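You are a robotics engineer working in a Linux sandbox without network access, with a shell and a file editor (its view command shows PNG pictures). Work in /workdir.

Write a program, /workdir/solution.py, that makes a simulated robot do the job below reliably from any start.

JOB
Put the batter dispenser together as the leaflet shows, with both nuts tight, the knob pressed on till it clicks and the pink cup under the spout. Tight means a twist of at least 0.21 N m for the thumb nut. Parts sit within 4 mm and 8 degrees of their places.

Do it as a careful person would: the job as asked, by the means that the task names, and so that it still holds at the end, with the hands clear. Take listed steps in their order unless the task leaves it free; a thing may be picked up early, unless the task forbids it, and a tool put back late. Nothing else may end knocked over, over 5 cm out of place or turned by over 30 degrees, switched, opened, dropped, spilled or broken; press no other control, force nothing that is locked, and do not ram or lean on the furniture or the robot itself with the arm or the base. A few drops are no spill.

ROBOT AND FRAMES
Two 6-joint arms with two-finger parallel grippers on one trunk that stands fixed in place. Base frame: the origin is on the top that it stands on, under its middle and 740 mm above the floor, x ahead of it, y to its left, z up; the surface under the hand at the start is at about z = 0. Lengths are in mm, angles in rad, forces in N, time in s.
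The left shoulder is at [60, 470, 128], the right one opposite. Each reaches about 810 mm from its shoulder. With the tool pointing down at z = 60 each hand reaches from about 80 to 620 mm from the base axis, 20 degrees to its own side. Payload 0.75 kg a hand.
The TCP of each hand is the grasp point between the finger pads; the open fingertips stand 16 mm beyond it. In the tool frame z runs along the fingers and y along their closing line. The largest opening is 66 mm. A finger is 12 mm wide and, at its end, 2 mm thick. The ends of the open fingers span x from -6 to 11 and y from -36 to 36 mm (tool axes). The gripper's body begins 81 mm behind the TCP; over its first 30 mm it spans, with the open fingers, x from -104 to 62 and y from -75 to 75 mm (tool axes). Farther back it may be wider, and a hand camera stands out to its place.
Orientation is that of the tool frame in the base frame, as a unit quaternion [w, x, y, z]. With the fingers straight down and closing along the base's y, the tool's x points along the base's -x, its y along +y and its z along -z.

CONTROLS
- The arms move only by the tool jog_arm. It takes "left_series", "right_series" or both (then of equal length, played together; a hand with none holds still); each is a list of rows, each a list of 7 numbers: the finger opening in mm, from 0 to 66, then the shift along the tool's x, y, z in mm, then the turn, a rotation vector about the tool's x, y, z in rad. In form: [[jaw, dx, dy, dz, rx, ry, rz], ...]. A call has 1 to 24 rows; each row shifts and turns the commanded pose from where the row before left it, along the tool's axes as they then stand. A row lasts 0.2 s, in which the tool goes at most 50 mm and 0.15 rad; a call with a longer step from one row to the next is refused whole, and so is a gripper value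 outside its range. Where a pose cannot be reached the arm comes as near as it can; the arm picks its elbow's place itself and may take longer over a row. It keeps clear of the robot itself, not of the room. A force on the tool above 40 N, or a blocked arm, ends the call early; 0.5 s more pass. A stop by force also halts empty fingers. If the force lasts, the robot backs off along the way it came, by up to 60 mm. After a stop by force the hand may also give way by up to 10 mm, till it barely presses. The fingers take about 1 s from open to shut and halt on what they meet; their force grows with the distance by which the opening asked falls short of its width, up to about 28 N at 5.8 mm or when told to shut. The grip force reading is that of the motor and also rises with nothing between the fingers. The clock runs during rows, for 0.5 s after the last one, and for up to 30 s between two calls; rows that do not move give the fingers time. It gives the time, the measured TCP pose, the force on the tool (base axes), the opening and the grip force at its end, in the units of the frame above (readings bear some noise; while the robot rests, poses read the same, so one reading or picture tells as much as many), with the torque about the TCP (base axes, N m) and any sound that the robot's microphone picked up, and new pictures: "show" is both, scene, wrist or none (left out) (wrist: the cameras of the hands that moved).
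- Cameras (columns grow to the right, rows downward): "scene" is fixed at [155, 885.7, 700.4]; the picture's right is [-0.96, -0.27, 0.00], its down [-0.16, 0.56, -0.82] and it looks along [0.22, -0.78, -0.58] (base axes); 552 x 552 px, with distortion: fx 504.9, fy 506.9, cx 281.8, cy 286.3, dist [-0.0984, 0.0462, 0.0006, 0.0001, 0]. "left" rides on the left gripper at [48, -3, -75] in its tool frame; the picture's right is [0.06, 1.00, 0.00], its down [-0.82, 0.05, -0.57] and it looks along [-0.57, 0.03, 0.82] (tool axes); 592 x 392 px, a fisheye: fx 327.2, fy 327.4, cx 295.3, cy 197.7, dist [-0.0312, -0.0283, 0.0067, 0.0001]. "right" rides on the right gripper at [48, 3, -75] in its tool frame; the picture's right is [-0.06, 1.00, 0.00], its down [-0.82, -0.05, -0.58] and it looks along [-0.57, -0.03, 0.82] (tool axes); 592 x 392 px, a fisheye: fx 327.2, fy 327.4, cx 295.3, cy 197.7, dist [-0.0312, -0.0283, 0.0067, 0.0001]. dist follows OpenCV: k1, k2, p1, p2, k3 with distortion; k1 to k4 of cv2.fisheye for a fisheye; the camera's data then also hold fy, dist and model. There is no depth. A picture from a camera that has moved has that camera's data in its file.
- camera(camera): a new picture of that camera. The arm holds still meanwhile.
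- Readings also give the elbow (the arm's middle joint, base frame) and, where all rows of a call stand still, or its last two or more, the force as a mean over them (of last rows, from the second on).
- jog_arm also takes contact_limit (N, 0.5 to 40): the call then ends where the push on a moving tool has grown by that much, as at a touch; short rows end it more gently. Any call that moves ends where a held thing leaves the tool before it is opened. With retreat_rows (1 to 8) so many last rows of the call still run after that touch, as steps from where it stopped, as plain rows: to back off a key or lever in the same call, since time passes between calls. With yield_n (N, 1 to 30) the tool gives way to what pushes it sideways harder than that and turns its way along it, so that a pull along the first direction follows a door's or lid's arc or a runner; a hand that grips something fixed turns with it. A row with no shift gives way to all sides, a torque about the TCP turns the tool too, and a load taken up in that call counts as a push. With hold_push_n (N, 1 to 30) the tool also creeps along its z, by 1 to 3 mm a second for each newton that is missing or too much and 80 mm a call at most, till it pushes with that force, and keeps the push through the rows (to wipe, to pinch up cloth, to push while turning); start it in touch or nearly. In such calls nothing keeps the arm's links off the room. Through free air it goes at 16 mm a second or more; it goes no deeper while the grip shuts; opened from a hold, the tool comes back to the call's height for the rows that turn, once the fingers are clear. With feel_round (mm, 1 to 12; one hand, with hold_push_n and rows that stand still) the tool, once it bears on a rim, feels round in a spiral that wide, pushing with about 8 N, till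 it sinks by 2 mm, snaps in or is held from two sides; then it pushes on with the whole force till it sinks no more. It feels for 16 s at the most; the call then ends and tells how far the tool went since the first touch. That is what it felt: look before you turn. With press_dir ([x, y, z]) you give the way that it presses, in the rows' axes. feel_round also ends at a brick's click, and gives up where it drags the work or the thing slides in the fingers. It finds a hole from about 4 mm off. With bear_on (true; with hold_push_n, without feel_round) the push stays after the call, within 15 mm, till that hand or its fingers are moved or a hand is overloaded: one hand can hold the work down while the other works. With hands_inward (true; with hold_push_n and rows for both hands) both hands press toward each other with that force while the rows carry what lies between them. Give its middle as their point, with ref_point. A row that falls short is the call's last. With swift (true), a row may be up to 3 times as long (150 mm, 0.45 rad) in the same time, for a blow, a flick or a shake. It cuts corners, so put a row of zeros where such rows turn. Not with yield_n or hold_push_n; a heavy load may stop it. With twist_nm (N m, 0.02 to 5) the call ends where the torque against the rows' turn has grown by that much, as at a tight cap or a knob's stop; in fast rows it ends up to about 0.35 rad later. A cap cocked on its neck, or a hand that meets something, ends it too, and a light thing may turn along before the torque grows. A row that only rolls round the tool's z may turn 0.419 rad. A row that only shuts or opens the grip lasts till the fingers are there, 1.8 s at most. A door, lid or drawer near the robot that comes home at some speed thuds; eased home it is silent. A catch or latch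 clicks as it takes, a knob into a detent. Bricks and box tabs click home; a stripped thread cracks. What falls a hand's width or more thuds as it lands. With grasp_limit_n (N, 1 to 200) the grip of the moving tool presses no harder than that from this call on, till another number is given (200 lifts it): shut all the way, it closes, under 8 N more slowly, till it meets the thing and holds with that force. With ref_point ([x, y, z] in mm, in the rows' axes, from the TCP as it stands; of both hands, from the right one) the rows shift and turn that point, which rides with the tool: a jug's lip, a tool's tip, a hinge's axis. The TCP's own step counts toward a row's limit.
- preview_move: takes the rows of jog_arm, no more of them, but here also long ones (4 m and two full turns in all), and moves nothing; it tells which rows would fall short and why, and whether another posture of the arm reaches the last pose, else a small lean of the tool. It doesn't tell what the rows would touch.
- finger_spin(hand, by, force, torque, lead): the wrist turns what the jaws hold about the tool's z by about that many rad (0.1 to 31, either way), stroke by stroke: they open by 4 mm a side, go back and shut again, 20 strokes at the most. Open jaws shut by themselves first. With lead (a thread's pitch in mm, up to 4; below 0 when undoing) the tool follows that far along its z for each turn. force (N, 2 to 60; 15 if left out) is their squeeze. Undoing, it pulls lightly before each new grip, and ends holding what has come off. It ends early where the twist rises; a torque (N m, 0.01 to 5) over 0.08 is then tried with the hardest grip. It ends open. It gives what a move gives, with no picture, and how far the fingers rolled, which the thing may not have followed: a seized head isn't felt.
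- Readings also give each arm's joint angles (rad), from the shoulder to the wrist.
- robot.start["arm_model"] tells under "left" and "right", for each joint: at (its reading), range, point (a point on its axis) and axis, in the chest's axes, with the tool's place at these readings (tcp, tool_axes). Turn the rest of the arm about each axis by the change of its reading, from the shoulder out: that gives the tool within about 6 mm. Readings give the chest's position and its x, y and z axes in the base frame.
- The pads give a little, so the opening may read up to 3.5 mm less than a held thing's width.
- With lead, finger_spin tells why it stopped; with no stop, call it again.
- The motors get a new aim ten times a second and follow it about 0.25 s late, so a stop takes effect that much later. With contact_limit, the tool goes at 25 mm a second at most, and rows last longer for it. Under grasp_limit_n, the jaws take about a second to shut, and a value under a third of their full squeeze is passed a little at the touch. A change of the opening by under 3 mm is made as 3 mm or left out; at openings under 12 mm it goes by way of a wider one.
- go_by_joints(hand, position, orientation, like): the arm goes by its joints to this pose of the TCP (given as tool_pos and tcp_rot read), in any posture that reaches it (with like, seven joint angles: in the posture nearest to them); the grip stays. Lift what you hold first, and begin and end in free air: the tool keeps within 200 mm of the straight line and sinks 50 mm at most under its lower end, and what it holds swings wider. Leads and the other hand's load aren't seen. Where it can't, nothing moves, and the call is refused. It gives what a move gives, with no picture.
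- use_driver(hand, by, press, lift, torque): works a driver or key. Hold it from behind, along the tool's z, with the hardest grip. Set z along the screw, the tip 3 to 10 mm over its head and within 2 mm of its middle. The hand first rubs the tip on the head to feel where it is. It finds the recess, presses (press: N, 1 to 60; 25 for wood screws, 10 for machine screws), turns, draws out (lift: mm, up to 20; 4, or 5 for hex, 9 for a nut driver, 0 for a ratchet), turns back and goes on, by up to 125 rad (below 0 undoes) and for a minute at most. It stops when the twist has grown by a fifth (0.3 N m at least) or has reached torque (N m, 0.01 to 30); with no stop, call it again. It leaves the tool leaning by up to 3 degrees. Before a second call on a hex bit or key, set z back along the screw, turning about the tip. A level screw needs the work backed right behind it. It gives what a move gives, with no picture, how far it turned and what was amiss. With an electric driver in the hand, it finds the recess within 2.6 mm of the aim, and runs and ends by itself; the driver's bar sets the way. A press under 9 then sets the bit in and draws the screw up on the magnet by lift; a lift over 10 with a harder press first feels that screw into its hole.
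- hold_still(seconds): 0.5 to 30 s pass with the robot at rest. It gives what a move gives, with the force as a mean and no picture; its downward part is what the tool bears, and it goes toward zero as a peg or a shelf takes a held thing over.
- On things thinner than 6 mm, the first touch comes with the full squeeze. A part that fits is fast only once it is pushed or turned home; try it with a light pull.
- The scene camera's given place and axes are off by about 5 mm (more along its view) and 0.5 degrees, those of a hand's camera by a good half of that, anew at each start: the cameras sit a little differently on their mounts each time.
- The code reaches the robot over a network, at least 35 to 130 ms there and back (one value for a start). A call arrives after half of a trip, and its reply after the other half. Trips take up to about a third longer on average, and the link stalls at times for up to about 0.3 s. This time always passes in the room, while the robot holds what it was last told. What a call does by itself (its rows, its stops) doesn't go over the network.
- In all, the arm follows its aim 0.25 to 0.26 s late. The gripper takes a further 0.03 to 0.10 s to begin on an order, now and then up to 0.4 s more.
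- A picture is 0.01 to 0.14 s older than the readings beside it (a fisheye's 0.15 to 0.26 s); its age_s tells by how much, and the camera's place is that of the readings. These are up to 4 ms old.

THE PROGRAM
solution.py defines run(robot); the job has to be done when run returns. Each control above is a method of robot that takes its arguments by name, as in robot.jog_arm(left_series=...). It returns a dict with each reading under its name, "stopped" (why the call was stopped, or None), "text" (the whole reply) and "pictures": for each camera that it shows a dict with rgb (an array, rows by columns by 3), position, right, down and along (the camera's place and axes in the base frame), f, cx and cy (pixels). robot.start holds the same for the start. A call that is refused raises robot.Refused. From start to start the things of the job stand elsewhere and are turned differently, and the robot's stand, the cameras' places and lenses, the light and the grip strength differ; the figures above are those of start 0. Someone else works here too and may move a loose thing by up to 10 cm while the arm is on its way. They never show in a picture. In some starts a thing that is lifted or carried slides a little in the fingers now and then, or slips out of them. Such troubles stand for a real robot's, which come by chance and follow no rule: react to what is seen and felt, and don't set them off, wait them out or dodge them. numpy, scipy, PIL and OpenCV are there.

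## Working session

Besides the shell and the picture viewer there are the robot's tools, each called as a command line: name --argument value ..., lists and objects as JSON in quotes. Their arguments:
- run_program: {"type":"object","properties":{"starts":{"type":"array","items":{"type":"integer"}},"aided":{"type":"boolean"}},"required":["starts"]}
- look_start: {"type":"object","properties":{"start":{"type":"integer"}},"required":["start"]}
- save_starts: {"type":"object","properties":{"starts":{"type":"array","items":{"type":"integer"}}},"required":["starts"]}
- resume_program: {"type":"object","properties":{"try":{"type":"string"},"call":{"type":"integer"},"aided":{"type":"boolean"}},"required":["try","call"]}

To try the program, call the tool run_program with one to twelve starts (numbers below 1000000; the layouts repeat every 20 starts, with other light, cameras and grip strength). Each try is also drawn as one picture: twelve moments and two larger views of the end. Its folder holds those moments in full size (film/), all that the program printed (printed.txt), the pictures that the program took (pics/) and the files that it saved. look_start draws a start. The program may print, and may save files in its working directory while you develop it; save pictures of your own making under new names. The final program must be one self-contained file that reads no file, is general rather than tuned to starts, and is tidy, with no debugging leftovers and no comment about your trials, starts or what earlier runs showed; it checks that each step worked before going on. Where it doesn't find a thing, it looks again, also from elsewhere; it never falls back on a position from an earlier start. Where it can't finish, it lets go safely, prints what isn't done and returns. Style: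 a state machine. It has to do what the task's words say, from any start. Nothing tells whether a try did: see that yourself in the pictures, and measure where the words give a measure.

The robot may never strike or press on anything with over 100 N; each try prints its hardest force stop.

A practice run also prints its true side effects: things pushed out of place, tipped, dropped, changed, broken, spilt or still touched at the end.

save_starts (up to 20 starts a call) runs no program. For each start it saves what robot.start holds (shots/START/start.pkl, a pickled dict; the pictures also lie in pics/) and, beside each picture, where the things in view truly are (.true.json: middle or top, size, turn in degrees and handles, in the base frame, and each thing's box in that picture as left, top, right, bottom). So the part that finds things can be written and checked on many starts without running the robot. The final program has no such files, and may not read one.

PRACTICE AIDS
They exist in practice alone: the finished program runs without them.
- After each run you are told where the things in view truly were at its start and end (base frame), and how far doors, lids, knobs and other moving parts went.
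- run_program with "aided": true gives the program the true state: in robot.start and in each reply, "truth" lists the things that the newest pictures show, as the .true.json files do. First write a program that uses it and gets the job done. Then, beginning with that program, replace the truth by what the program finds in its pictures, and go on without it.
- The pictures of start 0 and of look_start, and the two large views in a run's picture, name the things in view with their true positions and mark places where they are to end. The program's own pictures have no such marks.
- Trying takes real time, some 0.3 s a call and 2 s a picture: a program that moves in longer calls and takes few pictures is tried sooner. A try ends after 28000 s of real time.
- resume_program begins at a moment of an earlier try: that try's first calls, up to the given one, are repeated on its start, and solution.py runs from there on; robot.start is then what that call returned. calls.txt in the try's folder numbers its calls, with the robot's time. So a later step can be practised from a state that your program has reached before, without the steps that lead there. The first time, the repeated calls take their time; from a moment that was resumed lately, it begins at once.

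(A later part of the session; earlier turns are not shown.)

```bash
cd /workdir; cat src/70_hand.py src/78_finder.py; cat dev/lg.sh; ls runs | grep 037
```

```text
# -------------------------------------------------------------------------- the hands

SAG, SHOULDER_LAG = np.array([0, 46, 19, 100, 70, 0]) * 1e-3, 0.072
PLAY, PLAY_UNDER_LOAD = np.array([2, 4.6, 2, 3, 3, 4]) * 1e-3, np.array([0, 31, 10, 0, 0, 0]) * 1e-3
LEVERS, LEVEL_FIRST = np.array([450, 500, 400, 150, 220, 110.0]), np.array([1, 1, 0.4])


class Trouble(Exception):
    """A step did not work out and has to be tried anew."""


def travel(a, b):
    return norm((b - a) * LEVERS)


class Hand(Arm):
    """An arm with soft joints, whose command has to lead it by their sag and dead band."""

    def __init__(self, name, side):
        super().__init__(side)
        self.name, self.jaw, self.drift = name, WIDEST, np.zeros(6)
        self.joints = self.command = self.opening = self.force = self.twist = None
        self.home = self.postures(pose((290, 380 * side, 330), facing(-0.37 * side, 0.2)))[0]

    def note(self, reply):
        angles = np.delete(reply[self.name + "_joint angles"], 2)
        rotation = Rotation.from_quat(np.roll(reply[self.name + "_tcp_rot"], -1)).as_matrix()
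        self.joints = self.read_posture(angles, reply[self.name + "_tool_pos"], rotation, (0.1, 0.002))
        self.opening, self.force = reply[self.name + "_opening"], np.array(reply[self.name + "_wrist_force"])
        self.twist = -rotation[:, 2] @ reply[self.name + "_ft_torque"]

    def now(self):
        return self.tool(self.joints)

    def shoulder(self):
        return self.base[:3, 3]

    def friction(self, joints):
        """Sag and half the dead band of each joint."""
        weight = place(self.tool(joints, False), -120 * Z)
        load = self.jacobian(joints, False).T @ np.r_[Z, np.cross(weight, Z)] / 1000
        return SAG * load, PLAY + PLAY_UNDER_LOAD * abs(load)

    def slack(self):
        """Where each command lies in its joint's dead band."""
        return self.command - self.joints - self.friction(self.joints)[0] - self.drift

    def strain(self, point):
        """How far the command of a point of the tool lies beyond what the dead bands explain."""
        slack, play = self.slack(), self.friction(self.joints)[1]
        motion = self.jacobian(self.joints) @ (slack - np.clip(slack, -play, play))
        return motion[:3] + np.cross(motion[3:], place(self.now(), point))

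    def spare_lift(self):
        """How much higher the hand may be told to go before its shoulder lags too far."""
        return (SHOULDER_LAG + self.command[1] - self.joints[1]) * norm((self.now()[:3, 3] - self.shoulder())[:2])

    def commands(self, path):
        """Two commands for each posture: one takes up the dead band, the next one moves."""
        out, command, here = [], self.command, self.joints
        for goal in path:
            sense = np.sign(goal - here) * (abs(goal - here) > 2e-4)
            (sag, play), (next_sag, next_play) = self.friction(here), self.friction(goal)
            ready = command + sense * np.maximum(0.8 * play - sense * (command - here - sag - self.drift), 0)
            command = ready + goal - here + next_sag - sag + sense * (next_play - play)
            out, here = out + [ready, command], goal
        return out

    def learn(self, step, before, free):
        """A joint that has just moved has its command at the edge of its dead band, or beyond it if something held the hand back."""
        sense, free = np.sign(step), free or (self.joints - before) @ (step * LEVERS ** 2) > 0.75 * norm(step * LEVERS) ** 2
        beyond = sense * self.slack() - self.friction(self.joints)[1]
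        self.drift += np.clip(sense * (self.joints - before) / 0.009, 0, 0.85) * sense * (beyond if free else beyond.clip(max=0))

    def recall_command(self):
        """A large drift after a free move is no friction: the robot's command is not where it was taken to be."""
        if norm(self.drift * LEVERS) > 25:
            self.command, self.drift = self.command - self.drift, np.zeros(6)

    def rows(self, commands):
        frames = self.tool(commands, False)
        steps = np.linalg.inv(frames[:-1]) @ frames[1:]
        return np.c_[np.full(len(steps), self.jaw), steps[:, :3, 3], turn_of(steps[:, :3, :3])]

    def path_through(self, tools):
        """Postures through some tool poses, which may lie a trifle beyond the stretched arm."""
        path = [self.joints]
        for tool in tools:
            stretch = place(tool, -TOOL * Z) - self.shoulder()
            path.append(self.posture_near(shifted(tool, -np.clip(norm(stretch) - STRETCHED, 0, 10) * unit(stretch)), path[-1]))
            if path[-1] is None or abs(path[-1] - path[-2]).max() > 1.2:
                raise Trouble("a pose is out of reach")
        return path[1:]

    def correction(self, tool, point, tilt, ease=0.3):
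        """The posture that puts a point of the tool in its place. The wrist rests while the tilt is fine, the elbow
        while the point misses by less than ease without it, and no joint turns back through its dead band for a trifle."""
        if norm(turn_of(tool[:3, :3] @ self.now()[:3, :3].T)) > tilt:
            return self.path_through([tool])[0]
        at, slope = place(self.now(), point), self.jacobian(self.joints)[:, :3]
        slope, miss = slope[:3] - skew(at) @ slope[3:], place(tool, point) - at
        step = np.r_[np.linalg.lstsq(slope[:, :2], miss, rcond=None)[0], 0]
        if norm(miss - slope @ step) > ease:
            step = np.linalg.solve(slope, miss)
        trifling = (norm(slope.T * LEVEL_FIRST) * abs(step) < 0.3) & (step * self.slack()[:3] < 0)
        return self.joints + np.r_[step * ~trifling, 0, 0, 0]


class Rig:
    """Moves the hands and takes the pictures."""

    def __init__(self, robot, world):
        self.robot, self.world, self.clicks = robot, world, 0
        self.hands = self.left, self.right = Hand("left", 1), Hand("right", -1)
        self.note(robot.start)
        for hand in self.hands:
            hand.command = hand.joints
            world.enter(hand, hand.SPREAD)

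    def other(self, hand):
        return self.right if hand is self.left else self.left

    def note(self, reply):
        for hand in self.hands:
            hand.note(reply)

    def jog(self, series, **options):
        try:
            reply = self.robot.jog_arm(**{hand.name + "_series": np.asarray(rows).tolist() for hand, rows in series.items()}, **options)
        except self.robot.Refused as refusal:
            raise Trouble("a move was refused: %s" % refusal) from None
        self.note(reply)
        self.clicks += any(line.startswith("heard") and ("snap" in line or "click" in line) for line in reply["text"].splitlines())
        return reply

    def postures(self):
        return {hand: hand.joints for hand in self.hands}

    def openings(self):
        return {hand: hand.opening for hand in self.hands}

    def picture(self, hand):
        picture = self.robot.camera(camera=hand.name)["pictures"][hand.name]
        tool = camera_pose(picture) @ inverse(hand.nominal_mount)
        hand.joints = hand.read_posture(hand.joints, tool[:3, 3], tool[:3, :3], (0.05, 0.0001))
        self.world.loosen(hand, hand.UNREST)
        return View(picture, hand, self.postures(), self.openings())

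    def play(self, tracks, stride=35.0, rest=1, **options):
        """Runs the hands' commands through their tracks of joint commands, in step with each other."""
        dense = {hand: [hand.command] for hand in tracks}
        for goals in zip(*tracks.values()):
            lines = {hand: np.linspace(dense[hand][-1], goal, 9) for hand, goal in zip(tracks, goals)}
            rows = np.vstack([hand.rows(commands) for hand, commands in lines.items()])
            count = int(8.5 * max(norm(rows[:, 1:4]).max() / stride, norm(rows[:, 4:]).max() / 0.12)) + 1
            for hand, commands in lines.items():
                dense[hand].extend(np.linspace(commands[0], commands[-1], count + 1)[1:])
        dense = {hand: np.array(commands + commands[-1:] * rest) for hand, commands in dense.items()}
        for first in range(0, max(map(len, dense.values())) - 1, 24):
            parts = {hand: commands[first:first + 25] for hand, commands in dense.items()}
            reply = self.jog({hand: hand.rows(part) for hand, part in parts.items()}, **options)
            for hand, part in parts.items():
                hand.command = hand.posture_near(hand.tool(part[-1], False), hand.joints, False, -1)
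            if reply["stopped"] or any(travel(hand.command, hand.joints) > 120 for hand in tracks):
                self.resync(*tracks)
                raise Trouble("a move was stopped: %s" % reply["stopped"])

    def resync(self, *hands):
        for hand in hands:
            hand.command, hand.drift = hand.joints, np.zeros(6)

    def move(self, paths, stride=35.0, free=True):
        """Takes the hands along their paths of postures, which have the same length."""
        before = {hand: ([hand.joints] + list(path))[-2] for hand, path in paths.items()}
        self.play({hand: hand.commands(path) for hand, path in paths.items()}, stride, 1 if stride > 14 else 2)
        for hand, path in paths.items():
            hand.learn(path[-1] - before[hand], before[hand], free)

    def settle(self, hand, tool, point=0 * Z, tolerance=0.8, tilt=0.02, tries=8):
        """Creeps up on a near pose; returns the distance that is left."""
        for left in range(tries, -1, -1):
            miss = norm((place(tool, point) - place(hand.now(), point)) * LEVEL_FIRST)
            leaning = norm(turn_of(tool[:3, :3] @ hand.now()[:3, :3].T)) > tilt
            if not left or (miss < tolerance and not leaning):
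                return miss
            self.move({hand: [hand.correction(tool, point, tilt if left > tries // 2 else 3 * tilt)]}, 12)

    def glide(self, hand, tool, stride=15.0):
        """Goes straight to a near pose."""
        start = hand.now()
        count = int(norm(tool[:3, 3] - start[:3, 3]) / 40) + 1
        self.move({hand: hand.path_through(blend(start, tool, (i + 1) / count) for i in range(count))}, stride)

    def relax(self, *hands):
        """Sets each command to the middle of its dead band, so that the hands give way evenly."""
        self.play({hand: [hand.command - hand.slack()] for hand in hands}, 12)

    def roll(self, hand, angle):
        """Turns the last joint alone, clockwise as the hand sees it."""
        count = int(abs(angle) / 0.35) + 1
        reply = self.jog({hand: [[hand.jaw, 0, 0, 0, 0, 0, angle / count]] * count + [[hand.jaw, 0, 0, 0, 0, 0, 0]] * 2})
        hand.command = hand.command - np.eye(6)[5] * hand.side * angle
        if reply["stopped"]:
            self.resync(hand)
            raise Trouble("a turn was stopped: %s" % reply["stopped"])

    def push(self, hand, force, rows, **options):
        """Presses straight down with a force while so many rows pass."""
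        down = -hand.now()[2, :3]
        self.jog({hand: [[hand.jaw, 0, 0, 0, 0, 0, 0]] * rows}, hold_push_n=force, press_dir=down.tolist(), **options)
        self.resync(hand)

    def set_jaws(self, hands, opening, force=200):
        for hand in hands:
            hand.jaw = opening
        self.play({hand: [hand.command] for hand in hands}, rest=6 if force < 20 else 4, grasp_limit_n=force)


# ----------------------------------------------------------------------------- finding

def table_grid(step):
    xs, ys = np.arange(60, 760, step), np.arange(-560, 560, step)
    return np.stack(np.meshgrid(xs, ys, [0.0], indexing="ij"), -1)[:, :, 0]


def colour_share(masks, colour, points):
    """In what share of the views, each within its mask, a point has the colour; near views count for more."""
    hits, total = np.zeros(points.shape[:-1]), np.zeros(points.shape[:-1])
    for view, mask in masks.items():
        pixels = view.project(points)
        weight = sample(mask, pixels) * (250 / norm(points - view.eye).clip(250)) ** 2
        hits += weight * sample(view.tints[colour], pixels) / 255
        total += weight
    return hits / (total + 0.15)


def attitudes(part):
    """The rotations in which a part is looked for."""
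    if part.name == "leaflet":
        return [turn(Z * yaw * DEG) @ turn(Y * LEAFLET_LEAN) for yaw in range(-30, 31, 5)]
    if part.name in ("stand", "yoke"):
        return [turn(Z * yaw * DEG) for yaw in range(0, 180, 5)]
    tilts = dict(funnel=(0, 66, 75, 180), rod=(0, 84, 96), spring=(0, 90), lid=(0, 17, 150, 180)).get(part.name, (0, 22, 48, 75, 100, 135, 180))
    return [turn(Z * heading) @ turn(Y * tilt * DEG) for tilt in tilts
            for heading in np.linspace(0, 2 * np.pi, 1 + int((14 + part.reach / 4) * np.sin(tilt * DEG)), endpoint=False)]


class Finder:
    """Finds parts by their colour, then by their outline, in several views at once."""

    def __init__(self, world, board):
        self.world, self.board, self.dice = world, board, np.random.default_rng(0)

    def find_board(self, views):
        """Finds the board as wood on green, and calibrates the arms on it."""
        grid, masks, options = table_grid(8), {view: view.free for view in views}, []
        wood = (colour_share(masks, "wood", grid) - colour_share(masks, "green", grid)).astype(np.float32)
        offsets = np.stack(np.meshgrid(*[np.arange(-480, 481, 8)] * 2, [0], indexing="ij"), -1)[:, :, 0]
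        for yaw in np.arange(-45, 46, 2) * DEG:
            beyond = (abs(offsets @ turn(Z * yaw))[..., :2] - BOARD_HALF).max(-1)
            merit = cv2.filter2D(wood, -1, -np.sign(beyond) * (abs(beyond) < 48), borderType=cv2.BORDER_CONSTANT)
            options.append((merit.max(), pose(grid.reshape(-1, 3)[merit.argmax()], turn(Z * yaw))))
        saved = self.world.snapshot()
        self.world.put(self.board, max(options, key=lambda option: option[0])[1], spread(15, 0.2, 0.0005, 0.04))
        self.world.fit(views, [self.board], (24, 16, 10, 6, 4, 3, 2, 1.5, 1))
        log("   board", describe(self.board.frame), self.world.support(views, self.board))
        if self.world.support(views, self.board)[0] < SEEN:
            self.world.lose(self.board)
            self.world.restore(saved, views)
        return self.board.frame is not None

    def floor(self, points):
        """The height of what a thing at these points would lie on."""
        height = BOARD_TOP * (abs(local(self.board.frame, points)[..., :2]) < BOARD_HALF).all(-1)
        for part in self.world.parts:
            if part.name == "stand":
                on_plate = (abs(local(part.frame, points)[..., :2]) < PLATE_HALF).all(-1)
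                height = np.where(on_plate, part.frame[2, 3] + PLATE_TOP, height)
        return height

    def unexplained(self, view, colour):
        """The mask of a view without the known things that might have this colour."""
        mask, clouds = view.free.copy(), list(FIXTURES)
        for part in self.world.parts:
            if colour in ("steel", "glint", "black", "pale") or COLOURS.get(part.name) in (colour, "pink") or part.name == "leaflet":
                flat = part is self.board or (part.name == "stand" and colour != "steel")
                clouds += [place(part.pose_at(view.joints), solid.skin(8)) for solid in part.solids[flat:]]
        for cloud in clouds:
            cloud = cloud[local(view.pose, cloud)[:, 2] > 0]
            if len(cloud) > 2:
                cv2.fillConvexPoly(mask, cv2.convexHull(view.project(cloud).round().astype(np.int32)), 0)
        return cv2.erode(mask, np.ones((7, 7), np.uint8))

    def spots(self, views, part, count):
        """Places on the table that have the part's colour and that nothing known explains."""
        step = np.clip(part.reach / 8, 3, 8)
        grid = table_grid(step)
        heights = dict(leaflet=(50,), stand=(22,), funnel=(45, 100), rod=(8, 39), spring=(7, 14)).get(part.name, (part.middle[2],))
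        masks, merit = {view: self.unexplained(view, COLOURS[part.name]) for view in views}, 0
        x, y, _ = local(self.board.frame, grid).transpose(2, 0, 1)
        for height in heights:
            share = colour_share(masks, COLOURS[part.name], grid + Z * (self.floor(grid)[..., None] + height)) * (x < 330) * (abs(y) < 430)
            blur = min(part.reach, 100 if part.name != "rod" else 12) / 3 / step
            merit = np.maximum(merit, cv2.GaussianBlur(share, (0, 0), blur) - 0.5 * cv2.GaussianBlur(share, (0, 0), 3 * blur))
        peaks = (merit == cv2.dilate(merit, np.ones((7, 7), np.uint8))) & (merit > max(0.04, 0.3 * merit.max()))
        return sorted(zip(merit[peaks], grid[peaks]), key=lambda peak: -peak[0])[:count]

    def merits(self, views, part, frame, motions, blur):
        """How well the part's outline matches, to about blur mm, after each of some small motions (4 x 4) of the frame."""
        edges, total = 0, 1e-6
        for view in views:
            points, tangents = part.outline(frame, view.eye, max(part.reach / 12, 3) / 300)
            if len(points) > 8:
                zoom = max(np.round(800 / norm(view.eye - points.mean(0))) / 2, 1)
                pixels = view.project(points @ motions[:, :3, :3].transpose(0, 2, 1) + motions[:, None, :3, 3])
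                edges += view.agreement(pixels, view.normals(points, tangents)[1], blur * zoom, part.name == "spring").sum(1) * zoom ** 0.5
                total += 0.7 * sample(view.free, pixels).sum(1) + 0.3 * len(points)
        return edges / total + np.zeros(len(motions))

    def polish(self, views, part, frame, doubt):
        """Climbs to the nearest pose that matches well: (merit, frame)."""
        for blur, share in ((3, 1.0), (2, 0.6), (1.5, 0.4), (1, 0.25), (1, 0.15)):
            steps, middle = self.dice.normal(0, share * doubt, (120, 6)), place(frame, part.middle)
            steps[0] = 0
            motions = np.tile(np.eye(4), (len(steps), 1, 1))
            motions[:, :3, :3] = Rotation.from_rotvec(steps[:, 3:]).as_matrix()
            motions[:, :3, 3] = steps[:, :3] + middle - motions[:, :3, :3] @ middle
            merits = self.merits(views, part, frame, motions, blur)
            frame = motions[merits.argmax()] @ frame
        return merits.max(), frame

    def poses_at(self, views, part, spot):
        """The likeliest poses of a part that lies near a spot: (merit, frame) each."""
        centre = spot + Z * (self.floor(spot) + min(part.middle[2], 50))
        views = [view for view in views if sample(view.free, view.project(centre[None]))[0] > 0] or views
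        views = sorted(views, key=lambda view: norm(view.eye - centre))[:5]
        reach = dict(leaflet=160, funnel=40, rod=90, stand=75, yoke=40).get(part.name, 8)
        steps = np.linspace(-reach, reach, int(np.sqrt(reach) * 1.1) * 2 + 1)
        motions = np.array([pose((x, y, 0)) for x in steps for y in steps])
        found = []
        for rotation in attitudes(part):
            frame = pose(spot - rotation @ part.middle, rotation)
            skin = place(frame, part.skin)
            frame[2, 3] += (self.floor(skin) - skin[:, 2]).max()
            for rise in dict(yoke=(0, 12), stand=(0, -6)).get(part.name, (0,)):
                merits = self.merits(views, part, shifted(frame, rise * Z), motions, 3 if reach > 8 else 1.5)
                found.append((merits.max() + 0.03 * (abs(rotation[2, 2]) > 0.99), shifted(motions[merits.argmax()] @ frame, rise * Z)))
        doubt = spread(steps[1] - steps[0], 3, 0, 0) + np.r_[0, 0, 0, np.full(3, min(5 / part.reach, 0.2))]
        found = sorted(found, key=lambda option: -option[0])
        return [self.polish(views, part, frame, doubt) for _, frame in found[:4]] + [option for option in found[:8] if abs(option[1][2, 2]) > 0.99][:1]

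    def choose(self, views, part, guesses, searches=()):
        """Enters the part at the best of some (bonus, frame) guesses; returns its support, 0 if none fits."""
        fits, tilt = [], min(4 / part.reach, 0.15)
        for bonus, frame in guesses:
            saved = self.world.snapshot()
            self.world.put(part, frame, spread(3, 3, tilt, tilt))
            self.world.fit(views, [part], (2.5, 2, 1.5, 1, 1), searches)
            support, count = self.world.support(views, part)
            log("     ", part.name, "bonus %.2f support %.2f" % (bonus, support), count, place(part.frame, part.middle), "tilt %.0f" % (lean(part.frame) / DEG))
            if support > SEEN and count > 20:
                fits.append((support + bonus, support, self.world.snapshot()))
            self.world.restore(saved, views)
            self.world.lose(part)
        if not fits:
            return 0.0
        _, support, snapshot = max(fits, key=lambda fit: fit[0])
        self.world.restore(snapshot, views)
        return support

    def find(self, views, part):
        """Enters the part where the views of the whole table show it; tells whether they do."""
        self.world.lose(part)
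        found = []
        for tint, spot in self.spots(views, part, 3):
            if tint ** 2 * 0.3 > max([score for score, _ in found], default=0):
                found += [(merit * tint ** 2 / 2, frame) for merit, frame in self.poses_at(views, part, spot)]
        return self.choose(views, part, [guess for guess in sorted(found, key=lambda guess: -guess[0])[:5] if guess[0] > 0.015]) > 0

    def refind(self, views, part):
        """Enters the part anew from close views of the place where it was; tells whether they show it."""
        before, saved = part.frame, self.world.snapshot()
        if self.choose(views, part, [(0, before)], (10, 4)) < CLEARLY_SEEN:
            self.world.restore(saved, views)
            guesses = self.poses_at(views, part, part.centre() * [1, 1, 0])
            self.choose(views, part, [(0, frame) for _, frame in guesses] + [(0, before)], (4,))
        return part.frame is not None
#!/bin/bash
# lg.sh RUN_START from to [grep -v pattern]
awk -v a=$2 -v b=$3 '$1+0>=a && $1+0<=b' /workdir/runs/$1*/log.txt | sed 's/  */ /g' | cut -d' ' -f2,4- | grep -vE "${4:-XXXX}" | cut -c1-190
037_start140
037_start143
037_start144
037_start145
037_start146
037_start150
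037_start151
037_start154
```

```bash
cd /workdir; cat src/80_plans.py; sed -n 1,130p src/30_parts.py
```

```text
# ------------------------------------------------------------------------------ plans

APPROACH, HOVER, LIFT = 45.0, 16.0, 40.0
ANY_PITCH = (0, 15, 30, 45, 60, 75, 90, 105, 120, 135, 145)
LYING = dict(knob=90, nut=38, cup=78, funnel=66)

# A hold is the tool's pose in the part's frame. Spin turns the part's goal about its axis.
Plan = collections.namedtuple("Plan", "cost hand grip hold spin", defaults=[np.eye(4)])


def hold_at(grip, pitch, side=1, heading=0.0):
    rotation = facing(heading, pitch)
    point = np.array(grip.point, float) * [1, side, 1]
    position = point - rotation @ [2 * abs(np.sin(pitch)), 0, grip.depth]
    lowest = place(pose(position, rotation), [(-3, 0, FINGERTIP), (8, 0, FINGERTIP)])[:, 2].min()
    return pose(position + Z * max(grip.low - lowest, 0) * (abs(pitch) < 1.3), rotation)


def holds(grip, pitches):
    signed = sorted({sign * pitch for pitch in pitches for sign in (1, -1)}, key=abs)
    return [(pitch * DEG, hold_at(grip, pitch * DEG, side)) for pitch in signed for side in ((1, -1) if grip.point[1] else (1,))]


def gape(grip):
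    return min(WIDEST, grip.width + 24)


def release_gape(grip):
    return min(WIDEST, grip.width + 16)


def backed(tool, distance):
    return tool @ pose(-distance * Z)


def righted(frame):
    """The frame spun about its z so that its y lies level."""
    level = frame[2, :3]
    return frame @ pose(0 * Z, turn(Z * np.arctan2(level[1], level[0])))


def resting(part, spot, rotation=np.eye(3)):
    """The pose in which a part with this rotation lies on a spot."""
    frame = pose(spot - rotation @ part.middle, rotation)
    return shifted(frame, Z * (spot[2] - place(frame, part.skin)[:, 2].min()))


class Planner:
    """Chooses grasps, routes and viewpoints from what the world model holds."""

    def __init__(self, rig, board):
        self.rig, self.world, self.board = rig, rig.world, board

    def skins(self, skip=()):
        return [place(part.pose_at(self.rig.postures()), part.skin) for part in self.world.parts if part not in skip]

    def space(self, hand, opening=None, skip=(), alone=False, extra=()):
        held = [part for part in self.world.parts if part.holder is hand]
        obstacles, other = self.skins(held + list(skip)) + list(extra), self.rig.other(hand)
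        if not alone:
            obstacles.append(arm_skin(other.links(other.joints), other.opening))
        load = place(held[0].frame, held[0].skin) if held and held[0] not in skip else None
        return Space(hand, self.board, obstacles, hand.opening if opening is None else opening, load)

    @staticmethod
    def best(space, options, margins):
        """Of (key, tool poses) options, the most comfortable one with room: (cost, key), or None."""
        ranked = []
        for key, tools in options:
            costs = [min(map(discomfort, space.hand.postures(tool, margin=0.08)), default=np.inf) for tool in (tools[0], tools[-1])]
            ranked.append((np.mean(costs), key, tools))
        found = []
        for cost, key, tools in sorted(ranked, key=lambda option: option[0]):
            if cost > min([total for total, _ in found], default=50):
                break
            path = space.along(tools, margins)
            if path:
                found.append((cost + 0.05 * max(12 - space.gap(path[0]), 0) + 0.1 * max(3 - space.gap(path[-1]), 0), key))
        return min(found, key=lambda option: option[0], default=None)

    def pick_up(self, space, part, at, hold, most):
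        """The best turn of a hold about the part's axis for taking it, raised by most at most: (cost, hold), or None."""
        for rise in np.linspace(0, most, 1 + int(np.ceil(most / 3))):
            options = []
            for spin in part.spins():
                tool = shifted(at @ spin @ hold, rise * Z)
                if tool[2, 2] < -0.15 and abs(tool[2, 1]) < 0.5 and space.hand.postures(shifted(tool, LIFT * Z)):
                    options.append((inverse(at) @ tool, [backed(tool, APPROACH), backed(tool, APPROACH / 2), tool]))
            found = self.best(space, options, (7, 2, 1.5))
            if found or not options:
                return found and (found[0] + 0.05 * rise, found[1])
        return None

    def set_down(self, space, part, mouth, seat, hold):
        """The best spin of a part's goal for bringing it there: (cost, spin), or None."""
        options = []
        for spin in part.spins():
            first, last = mouth @ spin @ hold, seat @ spin @ hold
            if last[2, 2] < 0.05 and abs(last[2, 1]) < 0.5:
                options.append((spin, [shifted(first, HOVER * Z), blend(first, last, 0.5), backed(last, APPROACH), last]))
        return self.best(space, options, (6, 2, 7, 1.5))

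    def picks(self, part, at, pitches=None):
        """The plans for taking a part from a pose, the best first; with no pitches given, those that are fit to mount it."""
        found = []
        for hand, (rank, grip) in itertools.product(self.rig.hands, enumerate(GRIPS[part.name])):
            space = self.space(hand, gape(grip), [part], True, [place(at, part.skin)])
            for pitch, hold in holds(grip, pitches or grip.pitches):
                pick = self.pick_up(space, part, at, hold, grip.rise)
                if pick:
                    found.append(Plan(pick[0] + 0.5 * pitch ** 2 + 0.3 * (pitch < 0) + rank, hand, grip, pick[1]))
        return sorted(found, key=lambda pick: pick.cost)

    def transfer(self, part, picks, mouth, seat):
        """The best of the picks for bringing a part to a seat, or None."""
        plans, spaces = [], functools.cache(lambda hand, grip: self.space(hand, release_gape(grip), [part], True, [place(seat, part.skin)]))
        for pick in picks:
            put = all(plan.cost > pick.cost for plan in plans) and self.set_down(spaces(pick.hand, pick.grip), part, mouth, seat, pick.hold)
            if put:
                plans.append(pick._replace(cost=pick.cost + put[0], spin=put[1]))
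        return min(plans, key=lambda plan: plan.cost, default=None)

    def putting_by(self, part, picks, rest):
        return self.transfer(part, picks[:8], shifted(rest, (LIFT - HOVER) * Z), rest)

    def free_spots(self, part, near, keep_off=()):
        """Places on the board, or on the table before it, that have room round them, the nearest first."""
        grid = np.array([(x, y, BOARD_TOP * (x > -BOARD_HALF[0])) for x in range(-275, 126, 25) for y in range(-325, 326, 25)])
        grid = place(self.board.frame, grid[abs(abs(grid[:, 0]) - BOARD_HALF[0]) > part.reach + 10 + 20 * (grid[:, 2] == 0)])
        points = np.vstack(self.skins([part, self.board]) + FIXTURES + list(keep_off)
                           + [place(self.board.frame, solid.skin(8)) for solid in self.board.solids[1:]])
        room = cKDTree(points[:, :2]).query(grid[:, :2])[0] - part.reach
        order = np.argsort(norm(grid - near) - 2 * np.minimum(room, 70))
        return grid[order][room[order] > 22]

    def relay(self, part, picks, near, onward, keep_off=()):
        """A plan and a pose for standing a part on the board, such that onward(pose) holds; or None."""
        for spot in self.free_spots(part, near, keep_off)[:30] if picks else ():
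            rest = resting(part, spot)
            plan = self.putting_by(part, picks, rest)
            if plan and onward(rest):
                return plan, rest
        return None

    def lay_down(self, part, picks, near, onward):
        """A plan and a pose for laying a part on its side, or a little short of that, such that onward(pose on its side) holds; or None."""
        for short, spot, heading in itertools.product((0, 10), self.free_spots(part, near)[:30:3] if picks else (), np.arange(0, 360, 30) * DEG):
            lying, rest = [resting(part, spot, turn(Z * heading) @ turn(Y * (LYING[part.name] + more) * DEG)) for more in (0, short)]
            plan = self.putting_by(part, picks, rest)
            if plan and onward(lying):
                return plan, rest
        return None

    def clear_share(self, hand, eye, focus, parts, radius):
        """How much of the parts' outlines near the focus an eye would see."""
        shares, postures = [], self.rig.postures()
        for part in parts:
            points = part.outline(part.pose_at(postures), eye, 0.02)[0]
            points = points[norm(points - focus) < radius]
            if len(points):
                shares.append(self.world.in_sight(hand, eye, points, part, postures, self.rig.openings()).mean())
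        return (min(shares) + np.mean(shares)) / 2 if shares else 1.0

    def viewpoint(self, hand, focus, parts, avoid=(), distances=(165, 210, 280), slopes=(12, 25, 40, 60), radius=30.0):
        """A posture whose camera sees much of the parts near the focus, from a new side: (score, posture)."""
        space, options = self.space(hand, WIDEST), []
        for heading, slope, distance in itertools.product(np.arange(0, 360, 20) * DEG, slopes, distances):
            rotation = facing(heading, (55 - slope) * DEG)
            sight = rotation @ hand.mount[:3, 2]
            tool = pose(focus - distance * sight - rotation @ hand.mount[:3, 3], rotation)
            joints = min(hand.postures(tool, margin=0.1), key=discomfort, default=None)
            if joints is not None and joints[2] > 0.4 and abs(joints[4]) > 0.25:
                fresh = min([norm(np.cross(sight, unit(focus - eye))) for eye in avoid], default=1)
                merit = (0.25 + fresh) * min(distances) / distance * np.exp(-0.15 * discomfort(joints) - 0.002 * abs(slope - slopes[1]))
                options.append((merit, joints, focus - distance * sight))
        found = []
        for merit, joints, eye in sorted(options, key=lambda option: -option[0]):
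            if len(found) > 24 or merit < max([score for score, _ in found], default=0):
                break
            if space.gap(joints) > 30:
                found.append((merit * self.clear_share(hand, eye, focus, parts, radius), joints))
        return max(found, key=lambda option: option[0], default=(0, None))


# ---------------------------------------------------------------------------- parts
# A part's frame has its origin in the middle of its foot and z along its axis.

BOARD_HALF, BOARD_TOP = np.array([160.0, 400.0]), 12.0
PLATE_HALF, PLATE_TOP, POST_SPAN, POST_TOP, STUD_TOP = np.array([115.0, 65.0]), 25.0, 95.0, 160.0, 181.0
YOKE_THICKNESS, FLANGE, FUNNEL_TOP, COLLAR_TOP, ROD_TOP, LID_SKIRT = 8.0, 95.5, 135.0, 102.0, 186.0, 7.5

LEAFLET_LEAN = 28.7 * DEG

COLOURS = dict(leaflet="pale", stand="pale", yoke="blue", lid="blue", funnel="steel", rod="red", knob="red", cup="pink",
               nut="black", spring="glint")

# The pads take a part at a point that lies depth beyond the TCP, with their tips above low, or by up to rise higher.
# They squeeze with force. To mount the part, they have to lean from its axis by one of the pitches (degrees).
Grip = collections.namedtuple("Grip", "point width depth low rise pitches force")
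GRIPS = {
    "stand": [Grip((POST_SPAN, 0, 148), 16, 0, 100, 0, (25, 35, 45, 55, 65, 75), 200)],
    "cup": [Grip((0, 0, 26), 48, 3, 11, 4, (0, 15, 30, 45, 55), 8)],
    "yoke": [Grip((0, 52.8, 4), 14.4, 10, -2, 5, (0, 15, 30, 40), 200)],
    "nut": [Grip((0, 0, 11.5), 31, 8, 3.5, 5, (0,), 200)],
    "funnel": [Grip((0, 44.3, 133), 4, -3, 105, 0, (0, 15, 30, 40), 200), Grip((0, 0, 20), 17.8, 8, -50, 6, (), 200)],
    "rod": [Grip((0, 0, 168), 8, 2, 140, 13, (15, 30, 45, 60, 75, 90), 200)],
    "spring": [Grip((0, 0, 18), 14.6, 7, 7, 8, (20, 30, 40, 50, 60, 75, 90), 200), Grip((0, 0, 10), 14.6, 9, 0, 6, (50, 60, 75, 90), 200)],
    "lid": [Grip((0, 0, 22), 26, 8, 14.5, 0, (15, 25, 35, 45), 200)],
    "knob": [Grip((0, 0, 17), 30, 6, 7, 8, (0, 15, 25, 35, 45, 55), 200)],
}


def tube(bore, radius, height, at):
    return Lathe([(bore, 0), (radius, 0), (radius, height), (bore, height), (bore, 0)], at)


def board_solids():
    holders = [tube(6.7, 16.6, 26.6, (100, -185, BOARD_TOP)), tube(9.3, 20, 27.8, (60, -300, BOARD_TOP)), tube(0, 3.7, 8, (-20, -185, BOARD_TOP))]
    strips = [Slab((4, 30, 6), (x, 286, BOARD_TOP + 6)) for x in (-77, 47)]
    return [Slab(np.r_[BOARD_HALF, BOARD_TOP / 2], BOARD_TOP / 2 * Z, 1)] + holders + strips


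def leaflet_solids():
    prop = Hull([(x, y, z) for x, z in ((2, 2), (2, 294), (165, 90)) for y in (-208, 208)])
    return [Slab((0.5, 210, 148), (0.5, 0, 148)), prop]


def stand_solids():
    post = [(0, PLATE_TOP), (7.9, PLATE_TOP), (7.9, POST_TOP), (3.85, POST_TOP), (3.85, 179.5), (3, STUD_TOP), (0, STUD_TOP)]
    return [Slab((115, 65, 7.5), 17.5 * Z, 2), tube(21.6, 24.7, 7.5, PLATE_TOP * Z),
            Lathe(post, POST_SPAN * X, soft=(4,)), Lathe(post, -POST_SPAN * X, soft=(4,))]


def cup_solids():
    return [Lathe([(0, 0), (18.4, 0), (23.9, 28.7), (25.25, 29.5), (25, 30.5), (22.7, 30), (17.6, 1.4), (0, 1.4)], soft=(2, 3, 4))]


def yoke_solids():
    return [Lozenge(60, 16, POST_SPAN, 45.6, 4.45, YOKE_THICKNESS)]


def nut_solids():
    return [Lathe([(4.1, 0), (7.9, 0), (7.9, 6.2), (15.5, 6.2), (15.5, 17), (4, 17), (4.1, 0)])]


def funnel_solids():
    return [Lathe([(6, 0), (8.9, 0), (8.9, 31), (45, 79.2), (45, FLANGE), (51, FLANGE), (51, 97.6), (45, 97.6), (45, 133.3), (46.25, 134.6),
                   (44.75, FUNNEL_TOP), (43.8, 134.7), (44, 79), (6, 31), (6, 0)], soft=(2, 3, 8, 9, 10, 12, 13))]


def rod_solids():
    return [Lathe([(0, 0), (3.9, 0), (3.9, 28.9), (8.55, 34.3), (8.55, 44.7), (3.9, 48.7), (3.9, 98.9), (8.85, 98.9),
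                   (8.85, COLLAR_TOP), (3.9, COLLAR_TOP), (3.9, 183.8), (2.7, ROD_TOP), (0, ROD_TOP)], soft=(3, 4))]


def spring_solids():
    wire = 0.65 * np.array([(np.cos(angle), np.sin(angle)) for angle in np.arange(9) * np.pi / 4])
    return [Lathe(wire + (6.7, height), soft=range(9)) for height in (1.35, 26.6)] + [Lathe([(7.35, 1.85), (7.35, 25.1)])]


def lid_solids():
    return [Lathe([(4.85, 0), (40.6, 0), (43, LID_SKIRT), (47, LID_SKIRT), (47, 11.5), (12.9, 11.5), (12.9, 29.6), (4.85, 29.6), (4.85, 0)])]


def knob_solids():
    return [Lathe([(0, 16), (4.3, 16), (4.3, 0), (8.9, 0), (8.9, 12), (15, 12), (15, 21.9), (12, 25), (0, 25), (0, 16)], soft=(1,))]


SOLIDS = dict(board=board_solids, leaflet=leaflet_solids, stand=stand_solids, cup=cup_solids, yoke=yoke_solids, nut=nut_solids,
              funnel=funnel_solids, rod=rod_solids, spring=spring_solids, lid=lid_solids, knob=knob_solids)


# -------------------------------------------------------------- the robot's own shape

FINGERTIP, WIDEST, LINK_RADII = 16.0, 66.0, (50.0, 42.0)
HAND_BODY = [Hull.box((-27, 27), (-77, 77), (-112, -76)), Hull.box((25, 63), (-16, 16), (-100, -68)),
             Hull.box((-116, -25), (-28, 28), (-162, -95)), Hull.box((-37, 37), (-36, 36), (-235, -112))]
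FINGER = [(-3, 0, FINGERTIP), (8, 0, FINGERTIP), (-3, 2.5, FINGERTIP), (8, 2.5, FINGERTIP),
          (-28, 4, -43), (24, 4, -43), (-28, 26, -43), (24, 26, -43), (-28, 4, -80), (28, 4, -80), (-28, 27, -80), (28, 27, -80)]


@functools.lru_cache(None)
def finger_hulls(opening):
    return [Hull([(x, side * (opening / 2 + y), z) for x, y, z in FINGER]) for side in (-1, 1)]


def segment_gap(points, a, b):
    share = np.clip((points - a) @ (b - a) / ((b - a) @ (b - a)), 0, 1)
    return norm(points - a - share[:, None] * (b - a))


def arm_hides(frames, opening, points, eye):
    """Which of the points an arm with these link frames hides from the eye."""
    hidden = np.zeros(len(points), bool)
    for hull in finger_hulls(round(opening)) + HAND_BODY:
        hidden |= hull.hides(local(frames[6], points), local(frames[6], eye), 1.5)
    way, far = unit(points - eye), norm(points - eye)
    for a, b, radius in zip(frames[1:3], frames[2:4], LINK_RADII):
        knots = line(a[:3, 3], b[:3, 3], 30)[0] - eye
        along = way @ knots.T
        hidden |= ((norm(knots) ** 2 - along ** 2 < radius ** 2) & (along > 0) & (along < far[:, None])).any(1)
    return hidden


def arm_skin(frames, opening):
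    """Points on an arm with these link frames."""
    points = [place(frames[6], hull.skin(12)) for hull in finger_hulls(round(opening)) + HAND_BODY]
    for a, b, radius in zip(frames[1:3], frames[2:4], LINK_RADII):
        way = b[:3, 3] - a[:3, 3]
        sleeve = Lathe([(0, -radius), (radius, -20), (radius, norm(way) + 20), (0, norm(way) + radius)])
        points.append(place(pose(a[:3, 3], swing(Z, way)), sleeve.skin(25)))
    return np.vstack(points)
```

```bash
cd /workdir; grep -n "TROUBLE" runs/037_start150/log.txt | head -20; grep -n "TROUBLE" runs/037_start151/log.txt | head;  grep -n "TROUBLE" runs/037_start154/log.txt | head -20; grep -n TROUBLE runs/037_start145/log.txt; grep -n TROUBLE runs/037_start144/log.txt; cat src/60_world.py | sed -n 1,204p
```

```text
224: 267  481 TROUBLE a turn was stopped: stopped in row 3 (left hand): the held thing left the tool; the commanded pose is now the measured one
271: 343  588 TROUBLE the nut does not go on
305: 368  649 TROUBLE the nut does not go on
340: 392  722 TROUBLE the nut does not go on
374: 416  802 TROUBLE the nut does not go on
446: 493  947 TROUBLE the nut does not go on
473: 516  984 TROUBLE a move was stopped: stopped in row 3 (left hand): the force on the tool passed its limit at 42 N (the readings are from after the stop); the commanded pose is now the measured one
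213: 241  449 TROUBLE a turn was stopped: stopped in row 4 (left hand): the held thing left the tool; the commanded pose is now the measured one
261: 318  546 TROUBLE the nut does not go on
295: 342  584 TROUBLE the nut does not go on
329: 366  637 TROUBLE the nut does not go on
363: 391  702 TROUBLE the nut does not go on
389: 404  732 TROUBLE a move was stopped: stopped in row 1 (left hand): the force on the tool passed its limit at 45 N (the readings are from after the stop); the commanded pose is now the measured one
488: 480  872 TROUBLE the nut does not go on
458: 552  865 TROUBLE the spring does not go on
497: 599  940 TROUBLE there is no way to take the spring
508: 627  988 TROUBLE there is no way to take the spring
524: 659 1034 TROUBLE there is no way to take the spring
535: 691 1079 TROUBLE there is no way to take the spring
551: 723 1125 TROUBLE there is no way to take the spring
562: 755 1166 TROUBLE there is no way to take the spring
335: 466  758 TROUBLE a turn was stopped: stopped in row 3 (right hand): the held thing left the tool; the commanded pose is now the measured one
550: 709 1113 TROUBLE a move was stopped: stopped in row 15 (right hand): the held thing left the tool; the commanded pose is now the measured one
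529: 699 1005 TROUBLE the spring does not go on
# ------------------------------------------------------------------------ the world

SEEN, CLEARLY_SEEN = 0.47, 0.72


def spread(across, up, tilt, spin=0.0):
    return np.array([across, across, up, tilt, tilt, spin]) + 1e-4


class Part:
    """A rigid thing. Its frame is given in the world, or in the tool of the arm that holds it."""

    def __init__(self, name):
        self.name, self.solids, self.grip = name, SOLIDS[name](), GRIPS.get(name, [None])[0]
        self.skin = np.vstack([solid.skin(5 if self.grip else 12) for solid in self.solids])
        self.middle = (self.skin.min(0) + self.skin.max(0)) / 2
        self.reach = norm(self.skin - self.middle).max()
        self.frame, self.holder = None, None

    def absorb(self, step):
        self.frame = nudged(self.frame @ pose(self.middle), step) @ pose(-self.middle)

    def pose_at(self, joints):
        return self.frame if self.holder is None else self.holder.tool(joints[self.holder]) @ self.frame

    def centre(self):
        return place(self.frame, self.middle)

    def spins(self):
        """The turns about its axis that leave the part as it is."""
        count = 2 if self.name in ("stand", "yoke") else 24
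        return [pose(0 * Z, turn(Z * 2 * np.pi * i / count)) for i in range(count)]

    def hides(self, at, points, eye):
        points, eye = local(at, points), local(at, eye)
        way = unit(points - eye)
        near = norm(np.cross(way, self.middle - eye)) < self.reach
        hidden = np.zeros(len(points), bool)
        if near.any():
            hidden[near] = np.any([solid.hides(points[near], eye) for solid in self.solids], 0)
        return hidden

    def outline(self, at, eye, spacing):
        """Points, spacing rad apart, and tangents of the outline that the part does not hide itself."""
        step = spacing * max(norm(local(at, eye) - self.middle), 60)
        points, tangents = joined([solid.outline(local(at, eye), step) for solid in self.solids])
        points, tangents = place(at, points), tangents @ at[:3, :3].T
        shown = ~self.hides(at, points, eye)
        return points[shown], tangents[shown]


class World:
    """Kalman filter over the arms' corrections and the parts' poses."""

    def __init__(self):
        self.slots, self.covariance, self.parts = {}, np.zeros((0, 0)), []

    def enter(self, item, spread):
        """Gives an item of the state a fresh uncertainty, a vector of spreads or a covariance."""
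        size = len(self.covariance)
        if item not in self.slots:
            self.slots[item] = np.arange(size, size + len(spread))
            self.covariance = np.pad(self.covariance, (0, len(spread)))
        self.covariance[self.slots[item]] = self.covariance[:, self.slots[item]] = 0
        self.loosen(item, spread)

    def loosen(self, item, spread):
        spread = np.asarray(spread, float)
        self.covariance[np.ix_(self.slots[item], self.slots[item])] += np.diag(spread ** 2) if spread.ndim == 1 else spread

    def loosen_together(self, parts, spread):
        """Allows for a common motion of some parts, about the first one's origin and along the world's axes."""
        motion = twists(pose(parts[0].frame[:3, 3])) * spread
        steps = np.vstack([twists(inverse(part.frame @ pose(part.middle))) @ motion for part in parts])
        slots = np.concatenate([self.slots[part] for part in parts])
        self.covariance[np.ix_(slots, slots)] += steps @ steps.T

    def put(self, part, frame, spread, holder=None):
        """Sets a part's frame; spread is along and about the axes of that frame's parent."""
        part.frame, part.holder = frame, holder
        axes = np.kron(np.eye(2), frame[:3, :3].T)
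        self.enter(part, axes @ np.diag(np.square(spread)) @ axes.T)
        if part not in self.parts:
            self.parts.append(part)

    def attach(self, part, base, offset, spread):
        """Sets a part at an offset from its base, sharing that one's uncertainty."""
        self.put(part, base.frame @ offset, spread)
        link = twists(inverse(part.frame @ pose(part.middle)) @ base.frame @ pose(base.middle))
        own, shared = self.slots[part], link @ self.covariance[self.slots[base]]
        self.covariance[own] += shared
        self.covariance[:, own] += shared.T
        self.loosen(part, shared[:, self.slots[base]] @ link.T)

    def lose(self, part):
        part.frame = part.holder = None
        if part in self.parts:
            self.parts.remove(part)

    def snapshot(self):
        return self.covariance.copy(), list(self.parts), {item: dict(vars(item)) for item in self.slots}

    def restore(self, snapshot, views=()):
        covariance, self.parts, fields = snapshot[0], list(snapshot[1]), snapshot[2]
        self.covariance[:len(covariance), :len(covariance)] = covariance
        for item, values in fields.items():
            vars(item).update(values)
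        for view in views:
            view.locate()

    def visible(self, view, part, at=None, spacing=3.0):
        """Points, pixels and normals of the part's outline, as far as nothing hides it."""
        points, tangents = part.outline(part.pose_at(view.joints) if at is None else at, view.eye, spacing / view.focal[0])
        pixels, normals = view.normals(points, tangents)
        shown = sample(view.free, pixels) > 0.99
        shown[shown] = self.in_sight(view.owner, view.eye, points[shown], part, view.joints, view.openings)
        return points[shown], pixels[shown], normals[shown]

    def in_sight(self, owner, eye, points, but, joints, openings):
        shown = np.ones(len(points), bool)
        for other in self.parts:
            if other is not but and shown.any():
                shown[shown] = ~other.hides(other.pose_at(joints), points[shown] + 3 * Z * (other.name == "board"), eye)
        for arm in joints:
            if arm is not owner and shown.any():
                shown[shown] = ~arm_hides(arm.links(joints[arm]), openings[arm], points[shown], eye)
        return shown

    def motions(self, view, part):
        """Motion of the part against the camera, for each number of the state."""
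        out = np.zeros((6, len(self.covariance)))
        out[:, self.slots[part]] = twists(part.pose_at(view.joints) @ pose(part.middle))
        if part.holder is not None:
            out[:, self.slots[part.holder]] = part.holder.sensitivity(view.joints[part.holder], False)
        out[:, self.slots[view.owner]] -= view.owner.sensitivity(view.joints[view.owner], True)
        return out

    def support(self, views, part, at=None):
        """The share of the part's visible outline that lies on edges, and its number of points."""
        found = []
        for view in views:
            _, pixels, normals = self.visible(view, part, at)
            if len(pixels):
                miss, strength = view.edges(pixels, normals, 1.0)
                found.extend((abs(miss) < 0.9) & (strength > 3))
        return np.mean(found) if found else 0.0, len(found)

    def fit(self, views, parts, reaches=(2.5, 1.5, 1, 1), searches=()):
        """Updates the state from the parts' outlines: first searched for so many pixels, then led to the edges within reach."""
        items = [item for item in self.slots if not isinstance(item, Part) or item.frame is not None]
        size = len(self.covariance)
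        prior = np.linalg.inv(self.covariance)
        shake_prior = np.diag(np.repeat([0.15, 0.0005], 3) ** -2.0)
        total, shakes = np.zeros(size), [np.zeros(6) for _ in views]
        for view in views:
            view.shake = np.eye(4)
            view.locate()
        for reach, search in [(search / 2, search) for search in searches] + [(reach, 0) for reach in reaches]:
            terms = [self.edge_terms(view, parts, reach, search) for view in views]
            step, shake_steps = np.zeros(size), [np.zeros(6) for _ in views]
            for _ in range(3):
                information, pull, backs = prior.copy(), -prior @ total, []
                for rows, shake, shake_step in zip(terms, shakes, shake_steps):
                    both, push = np.zeros((size + 6, size + 6)), np.zeros(size + 6)
                    for slopes, motion, miss, weight in rows:
                        rest = miss - slopes @ (motion @ np.r_[step, shake_step])
                        weight = weight / (1 + (rest / (0.6 * reach)) ** 2) ** (1 if search else 2)
                        both += motion.T @ (slopes.T @ (slopes * weight[:, None])) @ motion
                        push += motion.T @ (slopes.T @ (weight * miss))
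                    ease = np.linalg.inv(both[size:, size:] + shake_prior)
                    link, own = both[:size, size:], push[size:] - shake_prior @ shake
                    information += both[:size, :size] - link @ ease @ link.T
                    pull += push[:size] - link @ ease @ own
                    backs.append((ease, link, own))
                step = np.linalg.solve(information, pull)
                shake_steps = [ease @ (own - link.T @ step) for ease, link, own in backs]
            total += step
            for item in items:
                item.absorb(step[self.slots[item]])
            for view, shake, shake_step in zip(views, shakes, shake_steps):
                shake += shake_step
                view.shake = nudged(view.shake, shake_step)
                view.locate()
        covariance = np.linalg.inv(information)
        self.covariance = (covariance + covariance.T) / 2

    def edge_terms(self, view, parts, reach, search):
        rows = []
        for part in parts:
            points, pixels, normals = self.visible(view, part)
            if len(points) < 8:
                continue
            if search:
                miss, weight = view.match(pixels, normals, search, part.name == "spring")
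            else:
                miss, strength = view.edges(pixels, normals, reach)
                weight = strength / (strength + 8) / reach ** 2 / (1 + len(points) / 120)
            if part.name == "spring" and part.holder is view.owner:
                weight = 0.1 * weight  # the fingers leave only the end coils to be seen, which misjudge the depth
            motion = np.c_[self.motions(view, part), -twists(view.pose)]
            rows.append((view.slopes(points, normals), motion, miss, weight))
        return rows
```

```bash
cd /workdir; dev/lg.sh 037_start150 225 345 '      ' | cut -c1-170 | head -90; sed -n 260,272p runs/037_start150/calls.txt | cut -c1-260
```

```text
227 follow stand 5 0.88 270 [86. 97. 99. 98. 55. 57.]
227 nut [-0.1 0.1 1.8] [-0. 0. 0.] deg hand [ 0.1 0.2 -1.2] [0.1 0.8 0. ] deg stand [248.6 50.7 12. ]
229 STATE stroke the first nut tight
230 stroke 4.2 twist 0.05 height 1.0 [-0.4 0.6 0.5]
231 stroke 1.0 twist 0.05 height 0.8 [-1.5 0.8 -0.5]
232 stroke 0.4 twist 0.02 height 0.7 [-0.6 0.8 -0.3]
232 STATE regrip the first nut tight
237 follow stand 5 0.88 281 [87. 95. 98. 96. 61. 58.]
237 nut [-0.1 0. 0.7] [-0. 0. -0.] deg hand [ 1. 0.3 -3.2] [0.1 1.2 0. ] deg stand [248.7 50.8 12. ]
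243 STATE stroke the first nut tight
244 stroke 1.0 twist 0.06 height 0.5 [ 0.3 -1.1 1. ]
245 stroke 1.0 twist 0.02 height 0.3 [ 1.9 -2.6 -0.1]
246 stroke 1.0 twist 0.06 height 0.1 [ 1.5 -2.8 0.8]
247 stroke 1.0 twist 0.05 height -0.1 [ 0.7 -2.3 0.3]
248 stroke 1.0 twist 0.05 height -0.3 [ 0.8 -2.7 0.4]
249 stroke 0.6 twist 0.05 height -0.4 [ 1.5 -2.6 0. ]
249 STATE regrip the first nut tight
254 follow stand 5 0.87 275 [86. 90. 99. 97. 55. 49.]
254 nut [-0.1 0.1 -0.2] [-0. 0. 0.] deg hand [-0.2 0.1 0.5] [-0.1 -0.1 -0. ] deg stand [248.4 51. 12. ]
256 STATE stroke the first nut tight
257 stroke 1.0 twist 0.05 height -0.2 [ 1.3 -1.2 0.1]
258 stroke 1.0 twist 0.10 height -0.4 [-1.4 0. -0.1]
259 stroke 1.0 twist 0.11 height -0.6 [-0.9 5.5 -1. ]
260 stroke 1.0 twist 0.07 height -0.8 [1.6 1.8 0.4]
260 STATE tighten the first nut tight
267 <jog_arm> stopped in row 3 (left hand): the held thing left the tool; the commanded pose is now the measured one stopped in row 3 (left hand): the held thing left the
267 TROUBLE a turn was stopped: stopped in row 3 (left hand): the held thing left the tool; the commanded pose is now the measured one
267 STATE recover the first nut tight
269 STATE survey the first nut tight
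296 board [371.4 31. -0.1] [ 0. -0. 0.5] deg (np.float64(0.8164902149502727), 3117)
296 follow stand 5 0.82 2001 [84. 68. 97. 94. 92. 73. 83. 77. 74. 75. 89. 91. 55. 77. 45. 0. 81. 65. 58. 0. 0. 75. 68. 76. 94. 95. 93. 91. 99. 92. 90. 93. 97. 0. 91. 98. 
300 nut bonus 0.00 support 0.32 142 [626.8 55.5 8.2] tilt 1
300 nut bonus 0.00 support 0.42 212 [619.9 49.1 5.3] tilt 51
300 nut bonus 0.00 support 0.34 181 [618.3 49.9 9.1] tilt 132
300 nut bonus 0.00 support 0.40 147 [614.6 45.5 11.9] tilt 137
300 nut bonus 0.00 support 0.38 138 [631.1 58.4 9.7] tilt 53
300 nut bonus 0.00 support 0.32 142 [626.8 55.5 8.2] tilt 1
304 nut bonus 0.00 support 0.23 183 [536.6 373.3 8.1] tilt 4
304 nut bonus 0.00 support 0.47 213 [531.7 365.3 12.4] tilt 56
304 nut bonus 0.00 support 0.54 204 [534.5 382.3 20.5] tilt 130
304 nut bonus 0.00 support 0.46 213 [533.1 367.7 10.6] tilt 56
304 nut bonus 0.00 support 0.56 255 [546.6 363.5 23.6] tilt 50
304 nut bonus 0.00 support 0.23 183 [536.6 373.3 8.1] tilt 4
304 STATE next_step the first nut tight
308 nut bonus 0.00 support 0.86 222 [408.5 130.5 21.5] tilt 2
308 STATE assess the first nut tight
308 STATE choose_grasp the first nut tight
308 plan left 0.22 pitch 0 None
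308 STATE pick the first nut tight
310 follow nut 5 0.59 144 [59.]
310 follow nut 24 0.6 144 [60.]
315 follow nut 5 0.65 166 [65.]
315 follow nut 24 0.61 166 [61.]
321 grip opening 30.7
323 follow nut 5 0.65 132 [65.]
323 follow nut 24 0.68 133 [68.]
323 in hand [-1.4 0.2 19.7] [ -68.9 -166.1 0.3] deg
323 STATE approach the first nut tight
327 follow nut 5 0.5 201 [60. 31. 84. 56. 92. 79.]
327 follow nut 24 0.67 201 [68. 66. 84. 57. 92. 79.]
327 in hand [ 0.9 -0. 17.1] [ -67.7 -163.2 0.1] deg
328 lined up [ 0. 0.7 -0.9] [ 0.2 0.2 -0.4] deg
330 follow nut 5 0.65 201 [69. 57. 85. 73. 97. 79.]
330 follow nut 24 0.63 201 [67. 54. 85. 73. 97. 78.]
330 in hand [ 0.9 -0. 17.2] [ -67.8 -163.2 -0.2] deg
340 lined up [ 0.7 -0.1 1.4] [ 0.2 0.2 -0.6] deg
340 STATE insert the first nut tight
340 lower h 9.4 push 17.7 off [ 0. -0.] [ 3.1 -0.8 32. ]
341 <jog_arm> None the left tool went since the first touch: [-9.2, -2.9, -0.3]
343 follow nut 5 0.71 190 [69. 76. 74. 73. 96. 78.]
343 follow nut 24 0.7 191 [67. 75. 75. 74. 96. 79.]
343 in hand [ 0.2 -0. 16.3] [ -68. -163.8 -0.6] deg
343 seating [ 9.6 17.1 3.3]
343 TROUBLE the nut does not go on
343 STATE recover the first nut tight
260 484.4 s jog_arm
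261 486.0 s jog_arm
262 487.2 s jog_arm
263 488.4 s jog_arm
264 489.6 s jog_arm
265 491.3 s jog_arm
266 492.5 s jog_arm
267 494.0 s jog_arm
268 495.8 s jog_arm
269 498.8 s jog_arm
270 503.8 s jog_arm
271 507.0 s jog_arm
272 507.1 s camera
```

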